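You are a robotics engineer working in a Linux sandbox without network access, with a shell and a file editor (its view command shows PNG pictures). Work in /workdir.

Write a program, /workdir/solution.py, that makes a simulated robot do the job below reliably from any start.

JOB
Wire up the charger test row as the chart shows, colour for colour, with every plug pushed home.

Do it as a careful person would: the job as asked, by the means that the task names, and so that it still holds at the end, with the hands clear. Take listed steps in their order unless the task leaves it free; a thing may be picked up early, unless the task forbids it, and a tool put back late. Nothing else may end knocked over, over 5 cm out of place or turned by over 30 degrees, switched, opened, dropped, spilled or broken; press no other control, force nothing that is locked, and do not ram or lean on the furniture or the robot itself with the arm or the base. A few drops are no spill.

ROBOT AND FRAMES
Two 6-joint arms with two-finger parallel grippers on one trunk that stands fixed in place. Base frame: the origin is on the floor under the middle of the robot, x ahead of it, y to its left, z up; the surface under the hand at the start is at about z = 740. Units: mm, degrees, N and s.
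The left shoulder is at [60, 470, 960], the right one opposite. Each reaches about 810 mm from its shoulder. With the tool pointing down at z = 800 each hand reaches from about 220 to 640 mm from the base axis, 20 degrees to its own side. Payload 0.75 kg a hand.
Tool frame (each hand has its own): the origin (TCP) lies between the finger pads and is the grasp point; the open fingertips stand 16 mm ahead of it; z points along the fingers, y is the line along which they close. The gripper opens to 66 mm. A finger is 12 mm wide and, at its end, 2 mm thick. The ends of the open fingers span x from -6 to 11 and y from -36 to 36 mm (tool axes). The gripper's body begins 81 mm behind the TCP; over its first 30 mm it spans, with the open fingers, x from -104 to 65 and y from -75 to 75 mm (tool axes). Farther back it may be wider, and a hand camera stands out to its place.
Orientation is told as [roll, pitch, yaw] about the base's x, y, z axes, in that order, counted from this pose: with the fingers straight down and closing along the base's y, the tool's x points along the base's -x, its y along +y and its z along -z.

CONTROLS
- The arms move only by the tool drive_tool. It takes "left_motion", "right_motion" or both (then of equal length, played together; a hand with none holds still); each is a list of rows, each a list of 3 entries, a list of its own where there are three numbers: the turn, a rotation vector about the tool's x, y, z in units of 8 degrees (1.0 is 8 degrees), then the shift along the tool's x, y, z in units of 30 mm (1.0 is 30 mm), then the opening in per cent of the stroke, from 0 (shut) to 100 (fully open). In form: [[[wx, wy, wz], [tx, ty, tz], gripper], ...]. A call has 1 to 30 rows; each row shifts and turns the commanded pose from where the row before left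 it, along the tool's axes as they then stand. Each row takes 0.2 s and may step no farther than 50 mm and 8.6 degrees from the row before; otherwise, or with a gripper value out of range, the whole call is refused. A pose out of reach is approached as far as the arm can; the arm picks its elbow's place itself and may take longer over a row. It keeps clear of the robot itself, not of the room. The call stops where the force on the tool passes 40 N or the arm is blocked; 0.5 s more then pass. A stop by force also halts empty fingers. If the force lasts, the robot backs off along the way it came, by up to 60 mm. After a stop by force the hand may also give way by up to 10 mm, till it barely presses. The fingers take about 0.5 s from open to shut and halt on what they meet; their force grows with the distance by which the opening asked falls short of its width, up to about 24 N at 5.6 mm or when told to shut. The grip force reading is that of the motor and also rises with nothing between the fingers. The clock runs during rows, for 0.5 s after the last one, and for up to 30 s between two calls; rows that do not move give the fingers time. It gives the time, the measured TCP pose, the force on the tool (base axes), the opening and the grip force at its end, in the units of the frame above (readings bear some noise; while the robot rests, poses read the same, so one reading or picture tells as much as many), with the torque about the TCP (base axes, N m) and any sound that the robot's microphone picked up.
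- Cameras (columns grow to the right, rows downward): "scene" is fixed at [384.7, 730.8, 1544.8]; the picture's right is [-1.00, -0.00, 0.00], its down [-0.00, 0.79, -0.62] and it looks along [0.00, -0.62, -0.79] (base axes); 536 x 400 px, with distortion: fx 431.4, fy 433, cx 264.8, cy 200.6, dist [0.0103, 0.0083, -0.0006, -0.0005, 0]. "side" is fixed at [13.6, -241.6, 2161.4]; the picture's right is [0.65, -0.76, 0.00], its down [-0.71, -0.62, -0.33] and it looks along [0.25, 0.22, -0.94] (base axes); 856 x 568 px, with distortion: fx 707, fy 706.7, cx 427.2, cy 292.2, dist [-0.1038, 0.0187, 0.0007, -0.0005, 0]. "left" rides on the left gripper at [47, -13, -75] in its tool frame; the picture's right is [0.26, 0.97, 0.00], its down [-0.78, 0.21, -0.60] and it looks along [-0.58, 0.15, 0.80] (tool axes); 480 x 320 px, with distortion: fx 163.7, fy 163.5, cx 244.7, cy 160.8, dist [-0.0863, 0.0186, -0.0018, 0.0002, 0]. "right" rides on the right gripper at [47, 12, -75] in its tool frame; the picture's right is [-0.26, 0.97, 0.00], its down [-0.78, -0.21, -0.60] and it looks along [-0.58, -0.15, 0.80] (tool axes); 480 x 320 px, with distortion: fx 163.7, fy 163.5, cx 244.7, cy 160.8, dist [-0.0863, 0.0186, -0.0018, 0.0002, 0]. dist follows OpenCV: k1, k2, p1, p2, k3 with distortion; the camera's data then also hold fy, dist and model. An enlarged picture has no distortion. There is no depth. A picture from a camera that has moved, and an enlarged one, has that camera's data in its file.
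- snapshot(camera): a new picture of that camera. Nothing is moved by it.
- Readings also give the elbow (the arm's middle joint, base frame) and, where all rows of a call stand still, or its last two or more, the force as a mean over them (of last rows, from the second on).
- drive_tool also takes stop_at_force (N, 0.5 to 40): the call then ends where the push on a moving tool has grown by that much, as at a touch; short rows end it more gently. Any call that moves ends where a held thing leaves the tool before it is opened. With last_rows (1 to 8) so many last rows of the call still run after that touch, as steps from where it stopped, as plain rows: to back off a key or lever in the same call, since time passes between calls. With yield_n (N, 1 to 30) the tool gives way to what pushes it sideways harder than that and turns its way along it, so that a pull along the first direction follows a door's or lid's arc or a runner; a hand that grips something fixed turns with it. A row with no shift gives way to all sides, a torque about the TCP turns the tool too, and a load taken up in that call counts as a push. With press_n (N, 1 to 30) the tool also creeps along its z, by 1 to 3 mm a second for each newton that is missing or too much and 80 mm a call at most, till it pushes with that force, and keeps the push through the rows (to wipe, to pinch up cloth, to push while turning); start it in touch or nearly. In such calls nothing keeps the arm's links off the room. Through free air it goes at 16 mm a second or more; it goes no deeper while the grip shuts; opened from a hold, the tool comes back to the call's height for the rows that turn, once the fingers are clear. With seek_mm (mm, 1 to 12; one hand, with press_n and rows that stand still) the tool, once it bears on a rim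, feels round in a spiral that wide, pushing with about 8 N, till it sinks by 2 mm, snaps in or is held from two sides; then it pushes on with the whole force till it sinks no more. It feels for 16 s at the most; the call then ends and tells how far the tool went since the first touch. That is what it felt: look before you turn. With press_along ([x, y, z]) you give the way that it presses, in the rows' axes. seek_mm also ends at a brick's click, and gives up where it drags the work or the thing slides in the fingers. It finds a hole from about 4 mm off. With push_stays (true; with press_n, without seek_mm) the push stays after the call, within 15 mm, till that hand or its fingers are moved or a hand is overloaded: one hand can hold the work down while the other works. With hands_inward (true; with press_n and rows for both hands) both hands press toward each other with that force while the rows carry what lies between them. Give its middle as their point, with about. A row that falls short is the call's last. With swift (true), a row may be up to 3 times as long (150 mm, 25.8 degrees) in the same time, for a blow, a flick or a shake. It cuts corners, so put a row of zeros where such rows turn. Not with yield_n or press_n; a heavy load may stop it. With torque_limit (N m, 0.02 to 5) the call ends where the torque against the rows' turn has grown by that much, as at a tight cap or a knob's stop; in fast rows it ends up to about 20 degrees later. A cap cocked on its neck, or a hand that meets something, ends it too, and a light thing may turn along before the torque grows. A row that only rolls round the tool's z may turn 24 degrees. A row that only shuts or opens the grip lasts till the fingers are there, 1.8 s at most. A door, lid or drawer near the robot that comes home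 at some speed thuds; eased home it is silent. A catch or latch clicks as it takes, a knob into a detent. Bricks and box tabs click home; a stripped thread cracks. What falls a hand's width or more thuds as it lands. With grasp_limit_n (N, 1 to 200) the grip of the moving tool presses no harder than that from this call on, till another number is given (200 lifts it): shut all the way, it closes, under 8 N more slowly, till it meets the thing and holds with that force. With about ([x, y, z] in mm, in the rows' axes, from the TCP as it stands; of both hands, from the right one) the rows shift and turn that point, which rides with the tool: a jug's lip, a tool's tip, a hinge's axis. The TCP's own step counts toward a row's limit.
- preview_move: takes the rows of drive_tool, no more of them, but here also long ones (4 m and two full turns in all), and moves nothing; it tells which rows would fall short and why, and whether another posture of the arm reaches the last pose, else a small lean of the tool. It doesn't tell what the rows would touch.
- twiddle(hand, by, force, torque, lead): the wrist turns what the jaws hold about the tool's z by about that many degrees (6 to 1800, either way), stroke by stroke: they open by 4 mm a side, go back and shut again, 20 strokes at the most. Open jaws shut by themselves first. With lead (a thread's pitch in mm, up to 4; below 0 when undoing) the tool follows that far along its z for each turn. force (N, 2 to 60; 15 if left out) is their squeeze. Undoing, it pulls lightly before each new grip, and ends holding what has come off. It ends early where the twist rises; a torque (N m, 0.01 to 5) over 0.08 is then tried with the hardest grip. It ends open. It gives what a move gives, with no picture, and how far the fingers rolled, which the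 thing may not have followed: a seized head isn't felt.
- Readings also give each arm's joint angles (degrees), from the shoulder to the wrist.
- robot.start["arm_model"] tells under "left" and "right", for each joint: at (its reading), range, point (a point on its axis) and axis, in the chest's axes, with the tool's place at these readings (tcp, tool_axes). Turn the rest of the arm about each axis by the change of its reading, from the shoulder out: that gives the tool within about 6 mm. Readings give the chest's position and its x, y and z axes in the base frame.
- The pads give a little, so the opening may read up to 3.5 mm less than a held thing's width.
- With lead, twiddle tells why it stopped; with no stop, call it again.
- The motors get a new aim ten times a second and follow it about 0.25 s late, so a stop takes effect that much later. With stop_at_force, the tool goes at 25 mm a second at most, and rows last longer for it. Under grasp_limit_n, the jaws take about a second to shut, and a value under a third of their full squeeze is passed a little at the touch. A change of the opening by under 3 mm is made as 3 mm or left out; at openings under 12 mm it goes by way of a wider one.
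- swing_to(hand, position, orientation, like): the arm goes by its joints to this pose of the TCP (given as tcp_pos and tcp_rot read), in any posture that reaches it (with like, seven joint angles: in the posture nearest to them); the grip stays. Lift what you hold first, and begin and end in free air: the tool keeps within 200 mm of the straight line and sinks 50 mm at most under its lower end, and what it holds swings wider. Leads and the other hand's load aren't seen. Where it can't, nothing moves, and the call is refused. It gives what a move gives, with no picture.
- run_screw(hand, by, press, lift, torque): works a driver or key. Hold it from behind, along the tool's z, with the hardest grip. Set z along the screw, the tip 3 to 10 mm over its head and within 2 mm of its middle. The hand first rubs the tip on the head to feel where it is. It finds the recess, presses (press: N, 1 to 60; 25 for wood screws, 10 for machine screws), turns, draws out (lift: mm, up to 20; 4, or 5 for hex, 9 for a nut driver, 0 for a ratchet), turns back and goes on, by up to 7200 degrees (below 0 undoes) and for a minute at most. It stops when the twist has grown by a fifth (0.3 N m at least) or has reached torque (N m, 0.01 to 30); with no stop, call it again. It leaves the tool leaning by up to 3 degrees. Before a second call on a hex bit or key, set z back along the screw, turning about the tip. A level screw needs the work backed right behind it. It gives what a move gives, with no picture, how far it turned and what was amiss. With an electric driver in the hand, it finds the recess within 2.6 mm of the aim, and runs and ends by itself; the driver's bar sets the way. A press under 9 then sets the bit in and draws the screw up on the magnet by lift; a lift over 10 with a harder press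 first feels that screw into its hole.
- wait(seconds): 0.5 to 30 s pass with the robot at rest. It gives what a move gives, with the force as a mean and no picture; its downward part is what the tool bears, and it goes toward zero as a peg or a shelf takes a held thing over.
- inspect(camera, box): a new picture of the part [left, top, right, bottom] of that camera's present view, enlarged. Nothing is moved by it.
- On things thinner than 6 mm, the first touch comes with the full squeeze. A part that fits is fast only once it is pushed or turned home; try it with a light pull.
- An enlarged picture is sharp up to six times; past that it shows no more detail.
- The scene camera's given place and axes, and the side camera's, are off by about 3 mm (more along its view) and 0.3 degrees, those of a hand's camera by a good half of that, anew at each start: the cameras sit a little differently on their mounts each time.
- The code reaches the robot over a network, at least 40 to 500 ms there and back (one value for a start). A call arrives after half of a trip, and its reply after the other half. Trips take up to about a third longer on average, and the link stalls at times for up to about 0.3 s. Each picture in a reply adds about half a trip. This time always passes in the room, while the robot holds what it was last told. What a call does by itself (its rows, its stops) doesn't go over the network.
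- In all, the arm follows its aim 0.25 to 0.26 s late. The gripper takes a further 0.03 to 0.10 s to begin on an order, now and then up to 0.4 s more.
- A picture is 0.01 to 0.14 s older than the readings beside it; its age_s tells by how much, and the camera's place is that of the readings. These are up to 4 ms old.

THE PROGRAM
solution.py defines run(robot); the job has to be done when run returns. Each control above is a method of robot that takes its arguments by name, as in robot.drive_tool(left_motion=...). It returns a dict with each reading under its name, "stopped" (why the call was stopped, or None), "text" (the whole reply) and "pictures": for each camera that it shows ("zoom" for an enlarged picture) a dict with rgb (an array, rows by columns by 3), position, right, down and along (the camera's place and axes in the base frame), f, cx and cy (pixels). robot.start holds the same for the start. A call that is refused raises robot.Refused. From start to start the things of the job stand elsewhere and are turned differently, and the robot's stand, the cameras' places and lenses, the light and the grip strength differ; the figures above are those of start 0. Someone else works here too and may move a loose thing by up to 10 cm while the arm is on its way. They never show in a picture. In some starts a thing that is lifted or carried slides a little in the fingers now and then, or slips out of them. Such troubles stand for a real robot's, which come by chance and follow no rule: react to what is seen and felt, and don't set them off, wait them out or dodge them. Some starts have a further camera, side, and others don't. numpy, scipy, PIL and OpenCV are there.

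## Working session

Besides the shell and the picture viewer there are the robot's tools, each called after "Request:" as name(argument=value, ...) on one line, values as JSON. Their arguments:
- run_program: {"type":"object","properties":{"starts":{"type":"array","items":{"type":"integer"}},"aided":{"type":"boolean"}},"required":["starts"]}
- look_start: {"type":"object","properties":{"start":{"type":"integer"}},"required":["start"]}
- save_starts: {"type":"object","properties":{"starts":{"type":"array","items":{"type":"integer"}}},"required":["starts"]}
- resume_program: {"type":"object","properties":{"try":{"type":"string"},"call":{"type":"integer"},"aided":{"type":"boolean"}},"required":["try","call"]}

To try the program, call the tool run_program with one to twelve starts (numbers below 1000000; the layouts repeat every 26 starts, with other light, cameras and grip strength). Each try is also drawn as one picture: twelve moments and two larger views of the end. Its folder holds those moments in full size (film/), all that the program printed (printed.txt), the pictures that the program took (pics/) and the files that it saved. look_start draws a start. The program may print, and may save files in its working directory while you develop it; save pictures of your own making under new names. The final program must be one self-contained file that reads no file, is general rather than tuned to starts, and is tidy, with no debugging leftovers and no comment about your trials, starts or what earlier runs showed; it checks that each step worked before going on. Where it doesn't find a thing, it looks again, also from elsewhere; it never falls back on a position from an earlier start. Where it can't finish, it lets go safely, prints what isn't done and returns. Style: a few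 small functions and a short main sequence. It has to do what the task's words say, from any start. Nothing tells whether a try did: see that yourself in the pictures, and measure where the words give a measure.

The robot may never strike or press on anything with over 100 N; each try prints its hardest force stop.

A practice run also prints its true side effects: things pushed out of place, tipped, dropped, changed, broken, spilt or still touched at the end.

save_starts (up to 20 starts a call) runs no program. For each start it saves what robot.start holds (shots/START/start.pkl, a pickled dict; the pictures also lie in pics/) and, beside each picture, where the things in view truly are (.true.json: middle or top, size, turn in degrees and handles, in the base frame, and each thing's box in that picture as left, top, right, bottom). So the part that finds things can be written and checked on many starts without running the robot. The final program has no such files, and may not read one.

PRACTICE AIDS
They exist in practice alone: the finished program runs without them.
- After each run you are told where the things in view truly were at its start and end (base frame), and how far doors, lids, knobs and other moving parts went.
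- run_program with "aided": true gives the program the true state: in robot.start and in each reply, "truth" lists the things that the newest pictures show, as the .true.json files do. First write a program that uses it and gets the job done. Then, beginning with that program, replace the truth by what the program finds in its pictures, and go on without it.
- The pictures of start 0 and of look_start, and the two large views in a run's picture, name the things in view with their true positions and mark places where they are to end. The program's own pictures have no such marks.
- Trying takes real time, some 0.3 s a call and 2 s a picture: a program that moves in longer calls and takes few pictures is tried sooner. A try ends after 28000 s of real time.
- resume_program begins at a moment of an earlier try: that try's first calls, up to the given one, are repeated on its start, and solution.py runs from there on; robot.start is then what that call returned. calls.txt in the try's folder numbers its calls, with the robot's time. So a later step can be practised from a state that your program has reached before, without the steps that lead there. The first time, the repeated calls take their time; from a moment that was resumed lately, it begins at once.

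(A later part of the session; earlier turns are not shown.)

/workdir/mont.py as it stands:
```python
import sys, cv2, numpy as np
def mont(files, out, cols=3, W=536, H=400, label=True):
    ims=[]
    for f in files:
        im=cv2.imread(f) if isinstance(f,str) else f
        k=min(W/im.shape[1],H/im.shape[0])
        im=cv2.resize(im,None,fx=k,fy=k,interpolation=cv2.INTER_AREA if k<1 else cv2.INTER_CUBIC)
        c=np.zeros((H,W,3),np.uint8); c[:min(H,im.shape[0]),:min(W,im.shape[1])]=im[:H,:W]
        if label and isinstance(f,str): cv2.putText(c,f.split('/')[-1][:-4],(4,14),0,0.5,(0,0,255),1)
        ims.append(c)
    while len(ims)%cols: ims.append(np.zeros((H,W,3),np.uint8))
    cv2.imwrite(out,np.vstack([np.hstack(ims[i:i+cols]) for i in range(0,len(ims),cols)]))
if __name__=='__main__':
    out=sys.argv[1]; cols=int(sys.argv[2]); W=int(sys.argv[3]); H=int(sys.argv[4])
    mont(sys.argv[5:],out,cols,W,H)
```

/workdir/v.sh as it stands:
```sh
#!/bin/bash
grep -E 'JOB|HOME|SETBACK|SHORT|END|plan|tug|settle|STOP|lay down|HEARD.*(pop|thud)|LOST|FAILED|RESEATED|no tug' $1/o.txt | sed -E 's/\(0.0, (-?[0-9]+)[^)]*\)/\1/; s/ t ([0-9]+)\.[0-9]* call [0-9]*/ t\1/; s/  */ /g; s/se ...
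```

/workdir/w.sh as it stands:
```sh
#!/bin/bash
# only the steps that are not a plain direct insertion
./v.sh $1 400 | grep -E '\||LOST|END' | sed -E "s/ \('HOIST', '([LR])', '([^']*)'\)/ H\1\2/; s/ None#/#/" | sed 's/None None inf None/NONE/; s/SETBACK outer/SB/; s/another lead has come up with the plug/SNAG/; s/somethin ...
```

Request:
run_program(starts=[11,52,53,54,55,57,58,59,61,65,67,69])

```text
start 11: the program ran to its end; ended at 4892 s after 2970 calls; force stops 2, the hardest at 40 N; side effects: none; picture: runs/033_start11/film.png
truly, at the start (base frame, mm): red lead middle [475.0, 325.0, 744.0]; red plug middle [519.0, 482.0, 746.0], turned -16.0 degrees; red plug middle [424.0, 171.0, 747.0], turned 159.0 degrees; yellow lead middle [326.0, -187.0, 743.0]; yellow plug middle [323.0, -19.0, 746.0], turned 1.0 degrees; yellow plug middle [329.0, -355.0, 746.0], turned -179.0 degrees; green lead middle [310.0, 2.0, 742.0]; green plug middle [370.0, 312.0, 746.0], turned -11.0 degrees; green plug middle [250.0, -308.0, 746.0], turned 169.0 degrees; black lead middle [358.0, -14.0, 743.0]; black plug middle [369.0, 185.0, 746.0], turned -3.0 degrees; black plug middle [347.0, -212.0, 746.0], turned 177.0 degrees; blue lead middle [225.0, 46.0, 742.0]; blue plug middle [268.0, 359.0, 746.0], turned -8.0 degrees; blue plug middle [182.0, -266.0, 746.0], turned 172.0 degrees; white lead middle [441.0, 228.0, 743.0]
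truly, at the end (base frame, mm): red lead middle [412.0, 320.0, 763.0]; red plug middle [489.0, 245.0, 775.0], turned -97.0 degrees; red plug middle [502.0, 369.0, 771.0], turned -96.0 degrees; yellow lead middle [395.0, 137.0, 757.0]; yellow plug middle [469.0, 52.0, 770.0], turned -95.0 degrees; yellow plug middle [485.0, 205.0, 774.0], turned -96.0 degrees; green lead middle [382.0, -59.0, 753.0]; green plug middle [436.0, -263.0, 770.0], turned -96.0 degrees; green plug middle [481.0, 165.0, 774.0], turned -95.0 degrees; black lead middle [373.0, 38.0, 757.0]; black plug middle [456.0, -74.0, 774.0], turned -96.0 degrees; black plug middle [476.0, 126.0, 774.0], turned -97.0 degrees; blue lead middle [327.0, 133.0, 747.0]; blue plug middle [451.0, -114.0, 774.0], turned -96.0 degrees; blue plug middle [342.0, 441.0, 746.0], turned -15.0 degrees; white lead middle [423.0, -124.0, 769.0]
Not done: 1 plug(s) of the blue lead are not home.
Not done: 1 plug(s) of the white lead are not home.

start 52: the program ran to its end; ended at 2670 s after 1725 calls; force stops 20, the hardest at 40 N; side effects: none; picture: runs/033_start52/film.png
truly, at the start (base frame, mm): red lead middle [474.0, 213.0, 743.0]; red plug middle [488.0, 375.0, 746.0], turned -5.0 degrees; red plug middle [459.0, 50.0, 746.0], turned 175.0 degrees; yellow lead middle [306.0, -99.0, 743.0]; yellow plug middle [274.0, 66.0, 746.0], turned 13.0 degrees; yellow plug middle [325.0, -266.0, 746.0], turned -176.0 degrees; green lead middle [345.0, -122.0, 742.0]; green plug middle [332.0, 194.0, 746.0], turned 2.0 degrees; green plug middle [358.0, -437.0, 746.0], turned -178.0 degrees; black lead middle [440.0, -62.0, 743.0]; black plug middle [418.0, 134.0, 746.0], turned 5.0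 degrees; black plug middle [493.0, -252.0, 746.0], turned -157.0 degrees; blue lead middle [303.0, 128.0, 742.0]; blue plug middle [340.0, 442.0, 746.0], turned -7.0 degrees; blue plug middle [267.0, -185.0, 746.0], turned 173.0 degrees; white lead middle [355.0, 158.0, 744.0]
truly, at the end (base frame, mm): red lead middle [463.0, 268.0, 757.0]; red plug middle [539.0, 194.0, 774.0], turned -95.0 degrees; red plug middle [552.0, 319.0, 770.0], turned -96.0 degrees; yellow lead middle [445.0, 88.0, 758.0]; yellow plug middle [519.0, 3.0, 771.0], turned -95.0 degrees; yellow plug middle [535.0, 154.0, 774.0], turned -93.0 degrees; green lead middle [428.0, -120.0, 753.0]; green plug middle [486.0, -313.0, 769.0], turned -97.0 degrees; green plug middle [531.0, 115.0, 774.0], turned -95.0 degrees; black lead middle [423.0, -16.0, 756.0]; black plug middle [506.0, -124.0, 774.0], turned -96.0 degrees; black plug middle [527.0, 75.0, 774.0], turned -96.0 degrees; blue lead middle [414.0, 71.0, 764.0]; blue plug middle [501.0, -164.0, 774.0], turned -96.0 degrees; blue plug middle [546.0, 265.0, 808.0], turned -96.0 degrees; white lead middle [428.0, -114.0, 767.0]

start 53: the program ran to its end; ended at 2434 s after 1459 calls; force stops 0; side effects: none; picture: runs/033_start53/film.png
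truly, at the start (base frame, mm): red lead middle [395.0, 172.0, 743.0]; red plug middle [397.0, 336.0, 746.0], turned 3.0 degrees; red plug middle [384.0, 9.0, 746.0], turned 176.0 degrees; yellow lead middle [303.0, -255.0, 743.0]; yellow plug middle [324.0, -88.0, 746.0], turned -13.0 degrees; yellow plug middle [288.0, -423.0, 746.0], turned 174.0 degrees; green lead middle [268.0, -107.0, 742.0]; green plug middle [281.0, 208.0, 746.0], turned -2.0 degrees; green plug middle [256.0, -423.0, 746.0], turned 178.0 degrees; black lead middle [355.0, 34.0, 743.0]; black plug middle [361.0, 231.0, 747.0], turned 6.0 degrees; black plug middle [344.0, -164.0, 746.0], turned 179.0 degrees; blue lead middle [320.0, 33.0, 742.0]; blue plug middle [318.0, 348.0, 746.0], turned 0.0 degrees; blue plug middle [323.0, -282.0, 746.0], turned -180.0 degrees; white lead middle [387.0, 244.0, 743.0]
truly, at the end (base frame, mm): red lead middle [413.0, 269.0, 757.0]; red plug middle [489.0, 195.0, 774.0], turned -96.0 degrees; red plug middle [502.0, 319.0, 769.0], turned -95.0 degrees; yellow lead middle [394.0, 88.0, 759.0]; yellow plug middle [469.0, 3.0, 771.0], turned -96.0 degrees; yellow plug middle [485.0, 155.0, 774.0], turned -96.0 degrees; green lead middle [334.0, -86.0, 755.0]; green plug middle [481.0, 115.0, 774.0], turned -95.0 degrees; green plug middle [436.0, -313.0, 771.0], turned -96.0 degrees; black lead middle [371.0, -15.0, 757.0]; black plug middle [456.0, -123.0, 774.0], turned -97.0 degrees; black plug middle [476.0, 74.0, 774.0], turned -93.0 degrees; blue lead middle [355.0, 59.0, 762.0]; blue plug middle [496.0, 265.0, 808.0], turned -95.0 degrees; blue plug middle [451.0, -164.0, 774.0], turned -96.0 degrees; white lead middle [389.0, -154.0, 778.0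]

start 54: the program ran to its end; ended at 2832 s after 1785 calls; force stops 1, the hardest at 40 N; side effects: none; picture: runs/033_start54/film.png
truly, at the start (base frame, mm): red lead middle [425.0, 189.0, 743.0]; red plug middle [472.0, 345.0, 746.0], turned -16.0 degrees; red plug middle [386.0, 31.0, 746.0], turned 169.0 degrees; yellow lead middle [260.0, -217.0, 743.0]; yellow plug middle [330.0, -64.0, 746.0], turned -25.0 degrees; yellow plug middle [190.0, -369.0, 746.0], turned 155.0 degrees; green lead middle [371.0, -4.0, 742.0]; green plug middle [419.0, 308.0, 746.0], turned -8.0 degrees; green plug middle [334.0, -318.0, 746.0], turned 172.0 degrees; black lead middle [347.0, -25.0, 743.0]; black plug middle [360.0, 173.0, 746.0], turned -4.0 degrees; black plug middle [334.0, -224.0, 746.0], turned 176.0 degrees; blue lead middle [247.0, 103.0, 742.0]; blue plug middle [282.0, 417.0, 746.0], turned -7.0 degrees; blue plug middle [212.0, -210.0, 746.0], turned 174.0 degrees; white lead middle [314.0, 165.0, 743.0]
truly, at the end (base frame, mm): red lead middle [412.0, 268.0, 760.0]; red plug middle [502.0, 319.0, 770.0], turned -96.0 degrees; red plug middle [489.0, 194.0, 774.0], turned -95.0 degrees; yellow lead middle [433.0, 98.0, 758.0]; yellow plug middle [469.0, 3.0, 770.0], turned -96.0 degrees; yellow plug middle [485.0, 155.0, 774.0], turned -95.0 degrees; green lead middle [393.0, -124.0, 767.0]; green plug middle [436.0, -313.0, 771.0], turned -96.0 degrees; green plug middle [481.0, 115.0, 774.0], turned -50.0 degrees; black lead middle [373.0, -11.0, 754.0]; black plug middle [456.0, -123.0, 774.0], turned -97.0 degrees; black plug middle [477.0, 75.0, 774.0], turned -95.0 degrees; blue lead middle [392.0, 52.0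, 769.0]; blue plug middle [451.0, -163.0, 775.0], turned -96.0 degrees; blue plug middle [496.0, 265.0, 808.0], turned -96.0 degrees; white lead middle [380.0, -114.0, 766.0]

start 55: the program ran to its end; ended at 1793 s after 1181 calls; force stops 0; side effects: none; picture: runs/033_start55/film.png
truly, at the start (base frame, mm): red lead middle [480.0, 178.0, 743.0]; red plug middle [458.0, 340.0, 746.0], turned 8.0 degrees; red plug middle [501.0, 17.0, 746.0], turned -172.0 degrees; yellow lead middle [353.0, -262.0, 743.0]; yellow plug middle [364.0, -94.0, 746.0], turned -4.0 degrees; yellow plug middle [343.0, -430.0, 746.0], turned 176.0 degrees; green lead middle [336.0, -100.0, 743.0]; green plug middle [367.0, 212.0, 746.0], turned -5.0 degrees; green plug middle [303.0, -412.0, 746.0], turned 175.0 degrees; black lead middle [432.0, -47.0, 743.0]; black plug middle [415.0, 151.0, 746.0], turned 6.0 degrees; black plug middle [452.0, -244.0, 746.0], turned -172.0 degrees; blue lead middle [340.0, 11.0, 745.0]; blue plug middle [354.0, 324.0, 746.0], turned -3.0 degrees; blue plug middle [319.0, -302.0, 750.0], turned 174.0 degrees; white lead middle [391.0, 166.0, 743.0]
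truly, at the end (base frame, mm): red lead middle [462.0, 218.0, 761.0]; red plug middle [539.0, 145.0, 774.0], turned -96.0 degrees; red plug middle [552.0, 269.0, 770.0], turned -95.0 degrees; yellow lead middle [465.0, 51.0, 757.0]; yellow plug middle [535.0, 105.0, 773.0], turned -96.0 degrees; yellow plug middle [519.0, -48.0, 770.0], turned 87.0 degrees; green lead middle [405.0, -117.0, 754.0]; green plug middle [531.0, 65.0, 774.0], turned -95.0 degrees; green plug middle [486.0, -363.0, 770.0], turned -97.0 degrees; black lead middle [422.0, -64.0, 757.0]; black plug middle [506.0, -173.0, 774.0], turned -97.0 degrees; black plug middle [526.0, 25.0, 774.0], turned -93.0 degrees; blue lead middle [407.0, 4.0, 761.0]; blue plug middle [546.0, 215.0, 808.0], turned -96.0 degrees; blue plug middle [501.0, -214.0, 775.0], turned -96.0 degrees; white lead middle [429.0, -162.0, 772.0]

start 57: the program ran to its end; ended at 2261 s after 1518 calls; force stops 7, the hardest at 40 N; side effects: none; picture: runs/033_start57/film.png
truly, at the start (base frame, mm): red lead middle [517.0, 317.0, 743.0]; red plug middle [527.0, 479.0, 746.0], turned -4.0 degrees; red plug middle [507.0, 154.0, 746.0], turned 176.0 degrees; yellow lead middle [388.0, -183.0, 743.0]; yellow plug middle [375.0, -15.0, 746.0], turned 4.0 degrees; yellow plug middle [401.0, -350.0, 746.0], turned -176.0 degrees; green lead middle [345.0, 39.0, 742.0]; green plug middle [435.0, 342.0, 746.0], turned -19.0 degrees; green plug middle [268.0, -267.0, 746.0], turned 166.0 degrees; black lead middle [402.0, 35.0, 743.0]; black plug middle [409.0, 234.0, 746.0], turned -4.0 degrees; black plug middle [398.0, -163.0, 746.0], turned 179.0 degrees; blue lead middle [267.0, 99.0,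 742.0]; blue plug middle [310.0, 411.0, 746.0], turned -8.0 degrees; blue plug middle [224.0, -214.0, 746.0], turned 172.0 degrees; white lead middle [405.0, 328.0, 743.0]
truly, at the end (base frame, mm): red lead middle [463.0, 369.0, 760.0]; red plug middle [539.0, 295.0, 774.0], turned -96.0 degrees; red plug middle [552.0, 419.0, 770.0], turned -96.0 degrees; yellow lead middle [444.0, 187.0, 759.0]; yellow plug middle [519.0, 102.0, 770.0], turned -96.0 degrees; yellow plug middle [535.0, 255.0, 774.0], turned -96.0 degrees; green lead middle [385.0, 13.0, 751.0]; green plug middle [486.0, -214.0, 770.0], turned -96.0 degrees; green plug middle [531.0, 215.0, 774.0], turned -95.0 degrees; black lead middle [423.0, 87.0, 756.0]; black plug middle [506.0, -23.0, 774.0], turned -98.0 degrees; black plug middle [527.0, 175.0, 774.0], turned -96.0 degrees; blue lead middle [403.0, 159.0, 761.0]; blue plug middle [501.0, -63.0, 774.0], turned -97.0 degrees; blue plug middle [546.0, 365.0, 808.0], turned -96.0 degrees; white lead middle [425.0, -15.0, 772.0]

start 58: the program ran to its end; ended at 5053 s after 2515 calls; force stops 9, the hardest at 40 N; side effects: none; picture: runs/033_start58/film.png
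truly, at the start (base frame, mm): red lead middle [477.0, 196.0, 743.0]; red plug middle [524.0, 350.0, 746.0], turned -10.0 degrees; red plug middle [386.0, 65.0, 746.0], turned 133.0 degrees; yellow lead middle [391.0, -219.0, 744.0]; yellow plug middle [458.0, -65.0, 749.0], turned -26.0 degrees; yellow plug middle [338.0, -378.0, 746.0], turned 165.0 degrees; green lead middle [287.0, -46.0, 742.0]; green plug middle [319.0, 268.0, 746.0], turned -6.0 degrees; green plug middle [256.0, -360.0, 746.0], turned 174.0 degrees; black lead middle [447.0, -79.0, 743.0]; black plug middle [447.0, 119.0, 750.0], turned 5.0 degrees; black plug middle [429.0, -276.0, 746.0], turned 172.0 degrees; blue lead middle [230.0, -144.0, 742.0]; blue plug middle [263.0, 170.0, 746.0], turned -6.0 degrees; blue plug middle [198.0, -457.0, 746.0], turned 174.0 degrees; white lead middle [406.0, 113.0, 743.0]
truly, at the end (base frame, mm): red lead middle [411.0, 155.0, 771.0]; red plug middle [502.0, 219.0, 770.0], turned -95.0 degrees; red plug middle [488.0, 94.0, 774.0], turned -94.0 degrees; yellow lead middle [395.0, -11.0, 755.0]; yellow plug middle [469.0, -97.0, 769.0], turned -96.0 degrees; yellow plug middle [484.0, 55.0, 774.0], turned -96.0 degrees; green lead middle [297.0, -168.0, 746.0]; green plug middle [261.0, -460.0, 746.0], turned -166.0 degrees; green plug middle [300.0, 121.0, 747.0], turned 14.0 degrees; black lead middle [375.0, -112.0, 755.0]; black plug middle [477.0, -24.0, 774.0], turned -99.0 degrees; black plug middle [456.0, -223.0, 774.0], turned -96.0 degrees; blue lead middle [355.0, -33.0, 760.0]; blue plug middle [451.0, -263.0, 774.0], turned -97.0 degrees; blue plug middle [496.0, 165.0, 808.0], turned -95.0 degrees; white lead middle [376.0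, -220.0, 765.0]
Not done: 2 plug(s) of the green lead are not home.
Not done: 1 plug(s) of the orange lead are not home.

start 59: the program ran to its end; ended at 2229 s after 1479 calls; force stops 6, the hardest at 40 N; side effects: none; picture: runs/033_start59/film.png
truly, at the start (base frame, mm): red lead middle [543.0, 336.0, 743.0]; red plug middle [610.0, 484.0, 746.0], turned -29.0 degrees; red plug middle [486.0, 183.0, 746.0], turned 158.0 degrees; yellow lead middle [396.0, -243.0, 743.0]; yellow plug middle [479.0, -97.0, 746.0], turned -31.0 degrees; yellow plug middle [317.0, -391.0, 746.0], turned 151.0 degrees; green lead middle [383.0, 32.0, 743.0]; green plug middle [455.0, 332.0, 746.0], turned 0.0 degrees; green plug middle [307.0, -268.0, 746.0], turned 174.0 degrees; black lead middle [416.0, 73.0, 743.0]; black plug middle [441.0, 270.0, 746.0], turned -10.0 degrees; black plug middle [400.0, -124.0, 746.0], turned 177.0 degrees; blue lead middle [337.0, 99.0, 743.0]; blue plug middle [319.0, 412.0, 746.0], turned 5.0 degrees; blue plug middle [374.0, -212.0, 746.0], turned -172.0 degrees; white lead middle [393.0, 318.0, 743.0]
truly, at the end (base frame, mm): red lead middle [463.0, 319.0, 759.0]; red plug middle [538.0, 245.0, 774.0], turned -96.0 degrees; red plug middle [552.0, 369.0, 770.0], turned -96.0 degrees; yellow lead middle [445.0, 138.0, 755.0]; yellow plug middle [519.0, 53.0, 770.0], turned -96.0 degrees; yellow plug middle [535.0, 205.0, 774.0], turned -96.0 degrees; green lead middle [386.0, -32.0, 751.0]; green plug middle [486.0, -263.0, 770.0], turned -97.0 degrees; green plug middle [531.0, 165.0, 774.0], turned -96.0 degrees; black lead middle [436.0, -3.0, 759.0]; black plug middle [505.0, -74.0, 774.0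], turned -94.0 degrees; black plug middle [527.0, 124.0, 774.0], turned -93.0 degrees; blue lead middle [407.0, 112.0, 762.0]; blue plug middle [501.0, -114.0, 774.0], turned -96.0 degrees; blue plug middle [547.0, 315.0, 808.0], turned -96.0 degrees; white lead middle [428.0, -76.0, 775.0]

start 61: the program ran to its end; ended at 2033 s after 1206 calls; force stops 4, the hardest at 40 N; side effects: none; picture: runs/033_start61/film.png
truly, at the start (base frame, mm): red lead middle [472.0, 357.0, 743.0]; red plug middle [481.0, 520.0, 746.0], turned -3.0 degrees; red plug middle [464.0, 194.0, 746.0], turned 177.0 degrees; yellow lead middle [355.0, -152.0, 743.0]; yellow plug middle [337.0, 15.0, 746.0], turned 8.0 degrees; yellow plug middle [371.0, -319.0, 746.0], turned -175.0 degrees; green lead middle [339.0, 58.0, 742.0]; green plug middle [328.0, 372.0, 746.0], turned -4.0 degrees; green plug middle [343.0, -257.0, 746.0], turned -179.0 degrees; black lead middle [419.0, 164.0, 743.0]; black plug middle [416.0, 361.0, 746.0], turned 11.0 degrees; black plug middle [397.0, -33.0, 746.0], turned 172.0 degrees; blue lead middle [340.0, 243.0, 743.0]; blue plug middle [397.0, 552.0, 746.0], turned -13.0 degrees; blue plug middle [269.0, -63.0, 746.0], turned 168.0 degrees; white lead middle [421.0, 264.0, 743.0]
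truly, at the end (base frame, mm): red lead middle [460.0, 352.0, 765.0]; red plug middle [552.0, 418.0, 770.0], turned -94.0 degrees; red plug middle [539.0, 295.0, 774.0], turned -96.0 degrees; yellow lead middle [443.0, 187.0, 761.0]; yellow plug middle [535.0, 255.0, 774.0], turned -95.0 degrees; yellow plug middle [519.0, 103.0, 770.0], turned -96.0 degrees; green lead middle [385.0, 16.0, 753.0]; green plug middle [531.0, 215.0, 774.0], turned -95.0 degrees; green plug middle [486.0, -213.0, 770.0], turned -97.0 degrees; black lead middle [422.0, 84.0, 757.0]; black plug middle [506.0, -23.0, 774.0], turned -97.0 degrees; black plug middle [526.0, 175.0, 775.0], turned -96.0 degrees; blue lead middle [404.0, 167.0, 760.0]; blue plug middle [546.0, 366.0, 808.0], turned -96.0 degrees; blue plug middle [501.0, -63.0, 775.0], turned -96.0 degrees; white lead middle [428.0, -16.0, 767.0]

start 65: the program ran to its end; ended at 2243 s after 1434 calls; force stops 0; side effects: none; picture: runs/033_start65/film.png
truly, at the start (base frame, mm): red lead middle [514.0, 186.0, 743.0]; red plug middle [534.0, 348.0, 746.0], turned -7.0 degrees; red plug middle [493.0, 24.0, 746.0], turned 173.0 degrees; yellow lead middle [335.0, -298.0, 743.0]; yellow plug middle [349.0, -130.0, 746.0], turned -5.0 degrees; yellow plug middle [322.0, -465.0, 746.0], turned 175.0 degrees; green lead middle [313.0, -106.0, 743.0]; green plug middle [376.0, 203.0, 747.0], turned -17.0 degrees; green plug middle [261.0, -418.0, 746.0], turned 171.0 degrees; black lead middle [416.0, -129.0, 743.0]; black plug middle [435.0, 69.0, 746.0], turned -5.0 degrees; black plug middle [398.0, -327.0, 746.0], turned 175.0 degrees; blue lead middle [352.0, 97.0, 744.0]; blue plug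 middle [428.0, 399.0, 746.0], turned -14.0 degrees; blue plug middle [263.0, -201.0, 746.0], turned 172.0 degrees; white lead middle [355.0, 180.0, 743.0]
truly, at the end (base frame, mm): red lead middle [463.0, 218.0, 757.0]; red plug middle [539.0, 145.0, 774.0], turned -95.0 degrees; red plug middle [552.0, 269.0, 770.0], turned -95.0 degrees; yellow lead middle [443.0, 39.0, 759.0]; yellow plug middle [535.0, 105.0, 774.0], turned -96.0 degrees; yellow plug middle [518.0, -46.0, 770.0], turned -99.0 degrees; green lead middle [386.0, -134.0, 752.0]; green plug middle [486.0, -363.0, 770.0], turned -96.0 degrees; green plug middle [530.0, 65.0, 774.0], turned -95.0 degrees; black lead middle [422.0, -65.0, 757.0]; black plug middle [506.0, -173.0, 775.0], turned -97.0 degrees; black plug middle [527.0, 25.0, 774.0], turned -96.0 degrees; blue lead middle [403.0, 14.0, 761.0]; blue plug middle [546.0, 215.0, 807.0], turned -94.0 degrees; blue plug middle [501.0, -214.0, 775.0], turned -95.0 degrees; white lead middle [446.0, -144.0, 774.0]

start 67: the program ran to its end; ended at 2241 s after 1557 calls; force stops 0; side effects: none; picture: runs/033_start67/film.png
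truly, at the start (base frame, mm): red lead middle [423.0, 151.0, 743.0]; red plug middle [433.0, 314.0, 746.0], turned -4.0 degrees; red plug middle [413.0, -12.0, 746.0], turned 176.0 degrees; yellow lead middle [285.0, -305.0, 743.0]; yellow plug middle [334.0, -145.0, 746.0], turned -11.0 degrees; yellow plug middle [261.0, -466.0, 746.0], turned -170.0 degrees; green lead middle [284.0, -118.0, 743.0]; green plug middle [272.0, 197.0, 746.0], turned 3.0 degrees; green plug middle [301.0, -432.0, 746.0], turned -173.0 degrees; black lead middle [400.0, -132.0, 743.0]; black plug middle [456.0, 59.0, 746.0], turned -16.0 degrees; black plug middle [345.0, -323.0, 746.0], turned 164.0 degrees; blue lead middle [234.0, 83.0, 742.0]; blue plug middle [260.0, 398.0, 746.0], turned -5.0 degrees; blue plug middle [209.0, -231.0, 746.0], turned 175.0 degrees; white lead middle [311.0, 114.0, 743.0]
truly, at the end (base frame, mm): red lead middle [413.0, 218.0, 760.0]; red plug middle [489.0, 144.0, 774.0], turned -95.0 degrees; red plug middle [502.0, 269.0, 770.0], turned -96.0 degrees; yellow lead middle [394.0, 35.0, 758.0]; yellow plug middle [469.0, -47.0, 770.0], turned -96.0 degrees; yellow plug middle [485.0, 104.0, 774.0], turned -95.0 degrees; green lead middle [334.0, -138.0, 751.0]; green plug middle [481.0, 65.0, 774.0], turned -96.0 degrees; green plug middle [435.0, -363.0, 770.0], turned -98.0 degrees; black lead middle [373.0, -62.0, 761.0]; black plug middle [477.0, 25.0, 774.0], turned -79.0 degrees; black plug middle [456.0, -173.0, 774.0], turned -129.0 degrees; blue lead middle [355.0, 18.0, 760.0]; blue plug middle [451.0, -213.0, 774.0], turned -98.0 degrees; blue plug middle [496.0, 215.0, 808.0], turned -95.0 degrees; white lead middle [378.0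, -164.0, 768.0]

start 69: the program ran to its end; ended at 3380 s after 2155 calls; force stops 23, the hardest at 42 N; side effects: none; picture: runs/033_start69/film.png
truly, at the start (base frame, mm): red lead middle [471.0, 199.0, 744.0]; red plug middle [446.0, 360.0, 747.0], turned 6.0 degrees; red plug middle [519.0, 45.0, 746.0], turned -153.0 degrees; yellow lead middle [356.0, -262.0, 743.0]; yellow plug middle [371.0, -94.0, 746.0], turned -6.0 degrees; yellow plug middle [343.0, -429.0, 746.0], turned 175.0 degrees; green lead middle [375.0, -47.0, 742.0]; green plug middle [363.0, 268.0, 746.0], turned 1.0 degrees; green plug middle [381.0, -362.0, 746.0], turned -178.0 degrees; black lead middle [457.0, -52.0, 743.0]; black plug middle [517.0, 138.0, 746.0], turned -17.0 degrees; black plug middle [397.0, -241.0, 746.0], turned 163.0 degrees; blue lead middle [293.0, -118.0, 742.0]; blue plug middle [310.0, 197.0, 746.0], turned -3.0 degrees; blue plug middle [276.0, -433.0, 746.0], turned 177.0 degrees; white lead middle [443.0, 254.0, 743.0]
truly, at the end (base frame, mm): red lead middle [463.0, 218.0, 760.0]; red plug middle [539.0, 144.0, 774.0], turned -96.0 degrees; red plug middle [552.0, 269.0, 770.0], turned -96.0 degrees; yellow lead middle [444.0, 36.0, 758.0]; yellow plug middle [519.0, -47.0, 770.0], turned -96.0 degrees; yellow plug middle [535.0, 104.0, 774.0], turned -94.0 degrees; green lead middle [385.0, -142.0, 752.0]; green plug middle [531.0, 65.0, 774.0], turned -96.0 degrees; green plug middle [486.0, -364.0, 770.0], turned -96.0 degrees; black lead middle [424.0, -64.0, 756.0]; black plug middle [506.0, -174.0, 774.0], turned -96.0 degrees; black plug middle [526.0, 25.0, 774.0], turned -96.0 degrees; blue lead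 middle [404.0, 15.0, 761.0]; blue plug middle [501.0, -213.0, 774.0], turned -97.0 degrees; blue plug middle [547.0, 215.0, 808.0], turned -96.0 degrees; white lead middle [435.0, -174.0, 777.0]
```

```bash
cd /workdir; for d in runs/033*; do echo "$d $(grep -c JOB $d/o.txt) $(grep END $d/o.txt | cut -c1-150) cal:$(grep -c '^cal.*None' $d/o.txt)/$(grep -c '^cal' $d/o.txt) lag:$(grep -c lagging $d/o.txt) hb:$(grep -c 'held back' $d/o.txt)"; done; ./w.sh runs/033_start11 150
```

```text
runs/033_start11 66 END 12 {'blue': [(0.0, 292.0, 68.0)], 'white': [(0.0, -27.0, 68.0)]} real 3075.4573867321014 cal:0/8 lag:36 hb:0
runs/033_start52 26 END 14 {} real 1910.5110318660736 cal:0/8 lag:21 hb:1
runs/033_start53 27 END 14 {} real 1789.0801041126251 cal:0/8 lag:11 hb:0
runs/033_start54 27 END 14 {} real 2012.4172341823578 cal:0/8 lag:18 hb:1
runs/033_start55 22 END 14 {} real 1362.8701078891754 cal:0/8 lag:15 hb:1
runs/033_start57 22 END 14 {} real 1675.188772201538 cal:0/8 lag:25 hb:1
runs/033_start58 44 END 11 {'green': [(0.0, 139.5, 33.9), (0.0, -292.0, 29.9)], 'orange': [(0.0, -219.5, 33.9)]} real 3044.0333263874054 cal:0/8 lag:29 hb:1
runs/033_start59 25 END 14 {} real 1653.7406907081604 cal:0/8 lag:35 hb:1
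runs/033_start61 22 END 14 {} real 1452.9442191123962 cal:0/8 lag:11 hb:0
runs/033_start65 23 END 14 {} real 1591.9735255241394 cal:0/8 lag:18 hb:1
runs/033_start67 24 END 14 {} real 1668.6027398109436 cal:0/8 lag:22 hb:1
runs/033_start69 38 END 14 {} real 2352.261043548584 cal:0/8 lag:31 hb:1
red 219 [-8 463 80] HL[-90 163 -90]#0 t96|stg L|lay [-100 180 -60]
white -179 [-62 30 -90] HL[-208 -225 -110]#0 t387|stg L|lay [-200 -60 90]
white -27 [-96 69 50]#0 t510|turn R 4 r 89 cl 2 4|lay [-100 0 60] tw -64
white -27 [-76 -17 10]#1 t608|turn L 4 r 89|lay [-100 -60 -60] tw 58
white -27 [-42 -20 0]#2 t699|turn L 3 r -74|lay [-100 -80 -60] tw 42
white -27 [-75 -77 -40]#3 t798|ins L r -9|settle 0|HOME
white -179 [-205 -140 -30]#1 t922|turn L 4 r -89|lay [-100 -180 -90] tw 58
white -179 [-74 -132 10]#2 t979|turn R 4 r 89|lay [-100 -160 30] tw -58
white -179 [-92 -162 10]#3 t1037|turn R 3 r -88 cl 0 4|SB MISS
white -179 [-93 -165 0]#4 t1081|turn R 4 r -89 cl 0 4|tug [-114 -38 18] R 3 by [-20 34 0]|SB MISS
white -179 [-92 -165 0]#5 t1120|turn R 4 r -89 cl 0 4|tug [-159 -161 -12] R 2 by [-51 30 0]
white -179 [-152 -150 -20]#6 t1164|turn L 4 r -89 cl 3 1|lay [-200 80 90] tw 57
white -179 [-175 75 0]#7 t1223|stg L|lay [-100 -20 0]
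white -179 [-122 -12 70]#8 t1269|ins R r 6 cl 8 0|settle -23|SETBACK the plug has shifted in the fingers|lay [-100 -160 30]
yellow 179 [-108 -392 -80] HR[-207 181 110]#0 t1503|stg R|lay [-200 80 60]
yellow 179 [-231 126 80]#1 t1717|stg L cl 11 0|lay [-200 80 30]
yellow 179 [-239 95 80]#2 t1756|stg L cl 9 0|lay [-200 60 30]
yellow 179 [-245 77 80]#3 t1795|stg L cl 12 0|lay [-100 80 0]
black -99 [-128 141 90] HL[-127 -183 -80]#0 t1956|stg L cl 17 4|SB the plug is not as it was
black -99 [-126 144 90] HL[-112 -183 -80]#1 t1973|stg L cl 17 6|tug [-132 27 72] L 0 by [-84 -84 0]
black 99 [-95 -305 -50] HR[-52 123 80]#0 t2074|stg R|lay [-200 80 90]
black 99 [-200 82 100] HR[-52 123 80]#1 t2179|stg R|lay [-100 100 60]
black -99 [-105 107 70] HL[-127 -183 -80]#2 t2305|stg L|lay [-100 -120 -30]
orange -346 [-69 -455 -60]#0 t2496|ins R|settle -0|SETBACK the plug has shifted in the fingers|lay [-100 -360 -30]
orange -346 [-108 -382 -40]#1 t2563|ins R|settle 0|HOME
black -99 [-195 227 80] HL[-127 -183 -80]#3 t2728|stg L|lay [-100 -120 -30]
black -99 [-99 -119 -30]#4 t2844|ins R|POP|HOME
LOST white -27 False
white -27 False#4 t3081|no tug
white -27 False#5 t3172|no tug
white -27 False#6 t3269|no tug
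white -27 False#7 t3369|no tug
white -27 False#8 t3472|no tug
white -27 False#9 t3559|no tug
white -27 False#10 t3664|no tug
white -27 False#11 t3769|no tug
white -27 False#12 t3877|no tug
white -27 False#13 t4020|no tug
green 139 [-195 -355 -90] HR[-135 181 90]#0 t4101|stg R r -6|lay [-100 -40 -30]
green 139 [-108 5 0]#1 t4218|ins L r -31|settle -0|HOME
green -292 [-168 -347 -140]#0 t4315|stg R|lay [-100 -340 -60]
green -292 [-107 -329 -50]#1 t4377|stg R r -18 cl 17 1|lay [-120 -360 -60] tw 0|POP
green -292 [-123 -348 -80]#2 t4434|ins R r -35|HOME
LOST orange -346 False
LOST orange -219 -1
orange -219 [-14 -223 11]#1 t4514|stg R cl 7 1|F|F|RESEATED
blue -139 [-244 312 90] HL[-135 -222 -90]#0 t4688|stg L|lay [-160 -160 -60]
END 12 {'blue': [292], 'white': [(0, -27, 68)]} real 3075
```

```bash
cd /workdir && ./w.sh runs/033_start58 150; cat mp.py; ls runs/033_start11/*map* | tail -30 | tr '\n' ' '
```

```text
orange -219 [-143 -370 -90] HR[-60 -159 90]#0 t105|ins R|SETBACK the plug has shifted in the fingers|lay [-100 -300 -60]
orange -219 [-103 -289 -10]#1 t262|ins R cl 0 2|settle 0|lay [-100 -320 -60]
orange -219 [-100 -305 -30]#2 t394|ins R|settle -0|lay [-100 -340 -60]
orange -219 [-98 -324 -40]#3 t532|ins R|settle -0|lay [-160 -320 -90]
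orange -346 [-137 -455 -40]#0 t642|stg R|lay [-100 -380 -60]
orange -346 [-101 -377 -20]#1 t754|stg R|lay [-100 -380 -60]
orange -346 [-102 -380 -20]#2 t862|stg R|lay [-160 -400 -90]
yellow 179 [-125 -263 -110] HR[-60 277 80]#0 t1216|stg R cl 5 0|SB SNAG
yellow 179 [-113 -269 -100] HR[-75 282 90]#1 t1336|stg R r -7 cl 26 0|tug [-101 -197 72] R 0 by [0 60 0]
yellow 179 [-122 -209 -100] HR[-75 242 90]#2 t1414|ins R r -5|HOME
black 99 [-42 239 90] HL[-165 409 90]#0 t1744|stg L r -16|lay [-160 400 60]
black -99 [-157 404 50] HL[-165 -129 -90]#0 t1887|stg L|lay [-140 0 -30]
black 99 [-138 -6 -30] HR[-75 169 90]#1 t2012|ins R r 15|settle 0|F|F|F|F|F|F|F|FAILED|lay [-100 -20 -60]
black 99 [-79 7 -40]#2 t2320|ins L cl 3 0|settle -0|SETBACK the plug has shifted in the fingers|lay [-140 180 30]
black -99 [-23 -103 -30]#1 t2486|ins R|settle -0|SETBACK the plug has shifted in the fingers|lay [-100 -100 0]
black 99 [-135 180 60]#3 t2727|ins L|SETBACK the plug has shifted in the fingers|lay [-100 120 0]
black 99 [-100 125 40]#4 t2844|ins L r 6 cl 4 0|SETBACK the plug has shifted in the fingers|lay [-160 40 -90]
black 99 [-132 54 -60]#5 t2964|ins L r -35|settle -0|F|HOME
white -179 [-95 399 90] HL[-119 -121 -80]#0 t3316|stg L|lay [-100 120 30]
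blue -139 [-251 271 90] HL[-168 -133 -100]#0 t3737|stg L cl 0 2|lay [-180 -40 -90]
orange -219 [-123 -263 -60] HR[-60 -159 90]#4 t4194|ins R cl 0 3|settle 1|SHORT ["would meet the robot's body; short by 15 mm and 8 degrees)"]|SETBACK
orange -219 [-185 -144 120]#5 t4454|turn R 5 r 89 cl 13 1|lay [-100 -200 60] tw -57
orange -219 [-105 -176 130]#6 t4510|stg R r 61 cl 5 0|lay [-100 -200 60] tw -89
orange -219 [-107 -181 120]#7 t4573|stg R r 61|lay [-160 -200 90] tw 88
orange -219 [-191 -198 140]#8 t4628|turn R 3 r 85 cl 7 0|lay [-120 -140 90] tw -55
orange -219 [-118 -143 120]#9 t4685|stg R r 67 cl 3 4|SB the fingers are empty
orange -219 [-129 -143 120]#10 t4723|turn R 2 r 54 cl 7 4|tug [-98 -212 60] R 0 by [-0 -80 0]|F|
orange -219 [-131 -139 130]#11 t4751|turn R 3 r 57 cl 8 3|tug [-116 -236 54] R 0 by [-0 -60 0]
orange -219 [-152 -161 140]#12 t4796|turn R 3 r 84|lay [-100 -200 90] tw -52
orange -219 [-99 -198 120]#13 t4853|stg R r 49|lay [-100 -440 -90] tw -26
green 139 [-198 -255 -80] HR[-57 212 80]#0 t4974|stg R cl 2 0|lay [-200 220 90]
END 11 {'green': [139, (0, -292, 29)], 'orange': [(0, -219, 33)]} real 3044
"""mp.py run first last [cols]: the map before each job"""
from lib import *
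import re
run,a,b=sys.argv[1],int(sys.argv[2]),int(sys.argv[3]); cols=int(sys.argv[4]) if len(sys.argv)>4 else 3
jobs=[re.match(r'JOB (\w+) \(0.0, ([-\d.]+).*?\) (\[.*?\]|False).* try (\d+) t (\d+).* call (\d+)',l) for l in open(run+'/o.txt') if l.startswith('JOB')]
Vs=load_views(run); bench=Bench(Vs[0].rec['row']); ims=[]; k=0
for i,m in enumerate(jobs[:b+1]):
    n=int(m[6]); bench.stale[:]=True
    while k<len(Vs) and Vs[k].rec['n']<=n:
        if Vs[k].rec['tag'][0] in('survey',): bench.paint(Vs[k],Vs[k].rec['row'],BOXES)
        k+=1
    if i<a: continue
    pal=np.array([TONES[c][::-1] for c in LEADS]+[TONES['wood'][::-1]*0.75],np.uint8); im=pal[bench.cells].copy(); im[bench.stale&(bench.cells==BARE)]=(75,105,120); im[~bench.open]=(40,60,70)
    px=lambda x,y:(int((606-y)/1.5),int((120-x)/1.5))
    for c in LEADS:
        for s in CHART[c]: cv2.circle(im,px(6,s[1]),4,tuple(map(int,TONES[c][::-1])),-1)
    if m[3]!='False': cv2.circle(im,px(*map(float,m[3][1:-1].split()[:2])),16,(255,0,255),1)
    im=im[68:270,50:760].copy(); cv2.putText(im,f'{i} {m[1]} {float(m[2]):.0f} t{m[5]}'+' A'*('ASIDE' in m[0]),(3,195),0,0.55,(255,255,255),1); ims.append(cv2.copyMakeBorder(im,1,1,1,1,0))
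while len(ims)%cols: ims.append(ims[0]*0)
cv2.imwrite('m.png',np.vstack([np.hstack(ims[i:i+cols]) for i in range(0,len(ims),cols)]))
runs/033_start11/d018_map.png runs/033_start11/d174_map.png runs/033_start11/d180_map.png runs/033_start11/d298_map.png runs/033_start11/d841_map.png 
```

View /workdir/runs/033_start11/end_side.jpg

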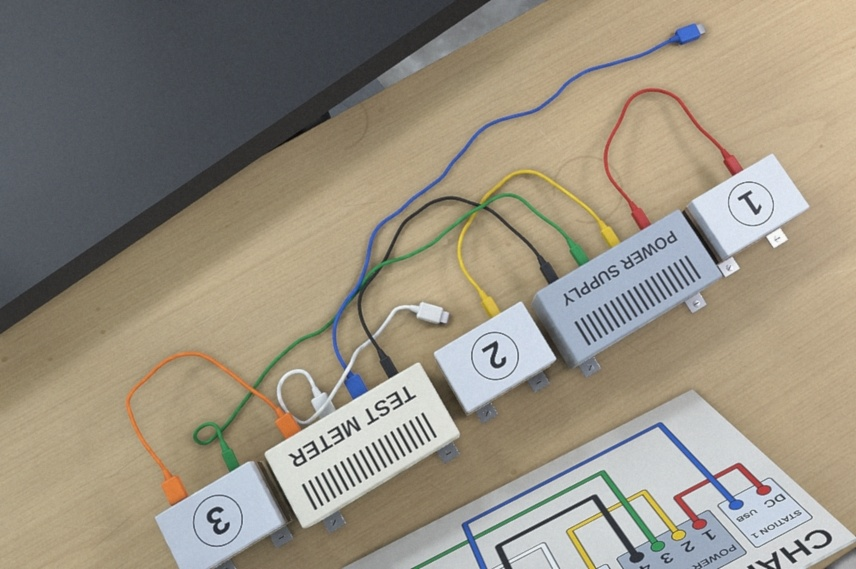

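```bash
cd /workdir && grep -n "LOST white" runs/033_start11/o.txt; awk '/LOST white/{f=1} f{print; n++} n>42{exit}' runs/033_start11/o.txt | tr '\n' ' ' | sed 's/  */ /g' | cut -c1-1500; cat jp2.sh
```

```text
1614:LOST white (0.0, -27.0, 68.0) False
LOST white (0.0, -27.0, 68.0) False look [-22. 199.5 33.9] left [d459] CHECK red (0.0, 219.5, 33.9) 53 1.0 [-0.24 1.35 -0.3 ] [ 2.4 0.5 -0.3] CHECK yellow (0.0, 179.5, 33.9) 52 0.98 [ 0.3 0.5 -0.75] [-0.6 0.2 0. ] look [-22. 346. 29.9] left [d460] CHECK red (0.0, 346.0, 29.9) 50 0.93 [ 0.52 0.18 -0.09] [0. 0.4 0.5] look [-290.25 -285.75 6. ] right [d461] look [-192.75 120.75 6. ] left [d462] look [-291.75 -255.75 6. ] right [d463] look [-279.75 -384.75 6. ] right [d464] look [-291.75 -225.75 6. ] right [d465] look [-275.25 -426.75 6. ] right [d466] look [-245.25 -576.75 6. ] right [d467] look [-284.25 -195.75 6. ] right [d468] look [ -26.25 -111.75 6. ] right [d469] JOB black (0.0, 99.5, 33.9) [-192.8 204.8 6. ] [ 0. 0. 90.] None try 2 t 2964.0 call 1801 sight black [-190.5 205.8 4. ] [-0.2 1.3 92.1] 51 1.0 merit 32.4 under -2.3 [d470] plan insert left 0.05 (30, 0) lies -0.2 clutter 0 0 sight black [-190.6 206.6 4.5] [ 0.4 0.3 92. ] 49 1.0 merit 28.8 under -1.6 [d471] l [ 1.35 -1.19 6.96] [ 0.07 -0.7 -0.03] [-6.5 9.4 3.7] l [ 0.15 -1.1 2.7 ] [-0.2 0.22 0.29] [-7.2 9.2 4.5] l [ 0.58 -0.03 1.48] [-0.41 0.11 -0.48] [-6.8 5.8 5.6] l [ 0.62 -0.01 1.49] [-1.09 0.72 -0.87] [-7.1 9.4 8.7] l [ 0.88 -0.09 1.46] [-1.46 1.03 -1.46] [-7.8 10.7 13.5] l [ 0.88 -0.2 1.36] [-1.94 1.09 -2.18] [-5.2 7.7 11.6] l [ 0.83 -0.17 1.38] [-2.35 1.25 -2.82] [-5.8 8.9 14.7] lowered [ 0.85 -0.27 1.36] [-0.29 0.3 0.38] held black [-2.2 -0.1 17.6] [ 178.6 -31. -179.8] 16 0.94 merit 10.0 open 10.8 moved [ 2.
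#!/bin/bash
# jp2.sh run t0 t1 pattern [cols W H]: montage of the debug pictures whose names match
r=$1; f=$(awk -v a=$2 -v b=$3 '/^JOB/{for(i=1;i<=NF;i++) if($i=="t") t=$(i+1)} t>=a && t<=b && /\[d[0-9]+\]/{match($0,/d[0-9]+/); print substr($0,RSTART,RLENGTH)}' $r/o.txt)
fs=$(for x in $f; do ls $r/${x}_*; done | grep -E "$4"); echo $fs | wc -w
python3 mont.py m.png ${5:-5} ${6:-384} ${7:-256} $fs
```

```bash
cd /workdir && r=runs/033_start11; awk '/^JOB black.*try 4/{f=1} f{print} /LOST white/{exit}' $r/o.txt | grep -vE "^    [lg] " | cut -c1-130 | tr '\n' '|' | sed 's/  */ /g' | cut -c1-2200; echo; awk '/^JOB white.*False.*try 4/{f=1} f{print} /^JOB white.*try 5/{if(f)exit}' $r/o.txt | tr '\n' ' ' | sed 's/  */ /g' | cut -c1-1500; python3 mont.py m.png 3 480 320 $r/d45[5678]_* $r/d469_* $r/d841_map.png
```

```text
JOB black (0.0, -99.5, 33.9) [ -99.8 -119.2 6. ] [ 0. 0. -30.] None try 4 t 2844.8 call 1724| sight black [ -97.6 -120. 3. ] [ -1.6 2.2 -30.3] 51 1.0 merit 31.0 under -3.5| [d451]| plan insert right 0.12 (30, 0) lies -1.6 clutter 0 0| sight black [ -96.6 -120.8 3. ] [ -1.2 -0. -30. ] 48 0.98 merit 30.5 under -3.1| [d452]| lowered [ 0.45 -2.21 0.87] [-0.24 2.67 2.4 ]| lagging [ 2.02 8.05 18.98]| held black [-1.3 0.6 16.3] [ 179.8 -32. -179.7] 14 0.88 merit 8.4 open 10.8 moved [ 2.62 -0.85 -0.14 1.1 1.99 -0.09]| [d453]| insert cost 0.0 roll -0.039273219012116556| HEARD pop right 2868.0| held black [-1.5 0.5 16.8] [-179.9 -31.6 -179.6] 14 0.88 merit 8.8 open 10.8 moved [ 0.45 -0.07 -0.28 0.37 -0.31 -0.13]| socket 11 1.0 [-0.28 1. -0.28]| [d454]| p [6. 0. 0.] [ 4.41 -0.06 -0.47] [-10.8 -8.2 3.8] 10.8| entered [ 4.41 -0.06 -0.47]| p [12. 0. 0.] [ 5.99 -0.01 -0.61] [-17.4 -10.4 1.6] 10.8| p [16. 0. 0.] [ 7.49 0.21 -0.41] [-21.4 -11.8 1.3] 10.8| p [20. 0. 0.] [ 8.78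 0.29 -0.4 ] [-27.4 -14.8 2.8] 10.8| HEARD snap right 2903.6| p [23. 0. 0.] [12.7 0.05 -0.42] [-25.3 -10.6 1.7] 10.8|HOME black (0.0, -99.5, 33.9)| look [ -22. -346. 68.] right| [d455]|CHECK orange (0.0, -346.0, 68.0) 56 1.0 [-0.02 0.34 -0.73] [-2.6 -0.1 -0.7]| look [ -22. -166.17 33.9 ] right| [d456]|CHECK black (0.0, -99.5, 33.9) 50 0.91 [-0.27 0.11 0.16] [28.6 -1.9 -0.3]|CHECK white (0.0, -179.5, 33.9) 45 0.8 [-0.43 -0.04 -1.12] [ 1.6 -1.1 -2.2]|CHECK orange (0.0, -219.5, 33.9) 55 0.96 [-0.03 -1.33 -0.63] [-4.6 -0.6 -1.4]| look [-22. 0. 48.95] left| [d457]|CHECK yellow (0.0, 27.0, 29.9) 48 0.94 [-0.63 -0.78 1.7 ] [-8.4 2. 1.7]|CHECK white (0.0, -27.0, 68.0) 10 0.19 [-4.45 -4.61 -0. ] [-0.4 -0.1 -5.6]| look [-14. -27. 68.] left| [d458]|CHECK white (0.0, -27.0, 68.0) 9 0.16 [-2.03 0.98 -0.02] [ 0.9 -0.1 1.9]|LOST white (0.0, -27.0, 68.0) False|

JOB white (0.0, -27.0, 68.0) False None try 4 t 3081.7 call 1874 look [-158.25 -36.75 6. ] left [d481] look [-290.25 -287.25 6. ] right [d482] look [-285.75 -327.75 6. ] right [d483] look [-302.25 -137.25 6. ] right [d484] look [-87.75 605.25 6. ] left [d485] look [-299.25 -167.25 6. ] right [d486] look [-299.25 -107.25 6. ] right [d487] look [-273.75 143.25 6. ] left [d488] look [119.25 495.75 6. ] left [d489] look [ -42.75 -569.25 6. ] right [d490] look [-290.25 605.25 6. ] left [d491] look [ 119.25 -387.75 6. ] right [d492] look [-249.75 -546.75 6. ] right [d493] look [ -6.75 230.25 6. ] left [d494] look [ -3.75 356.25 6. ] left [d495] no tug look [ -3.75 -81.75 6. ] right [d496] look [-227.25 330.75 6. ] left [d497] look [-183.75 -374.25 6. ] right [d498] look [ -3.75 -176.25 6. ] right [d499] look [ -24.75 -228.75 6. ] right [d500] JOB white (0.0, -27.0, 68.0) [-12.8 -0.2 6. ] [ 0. 0. 50.] None try 5 t 3166.4 call 1925 
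```

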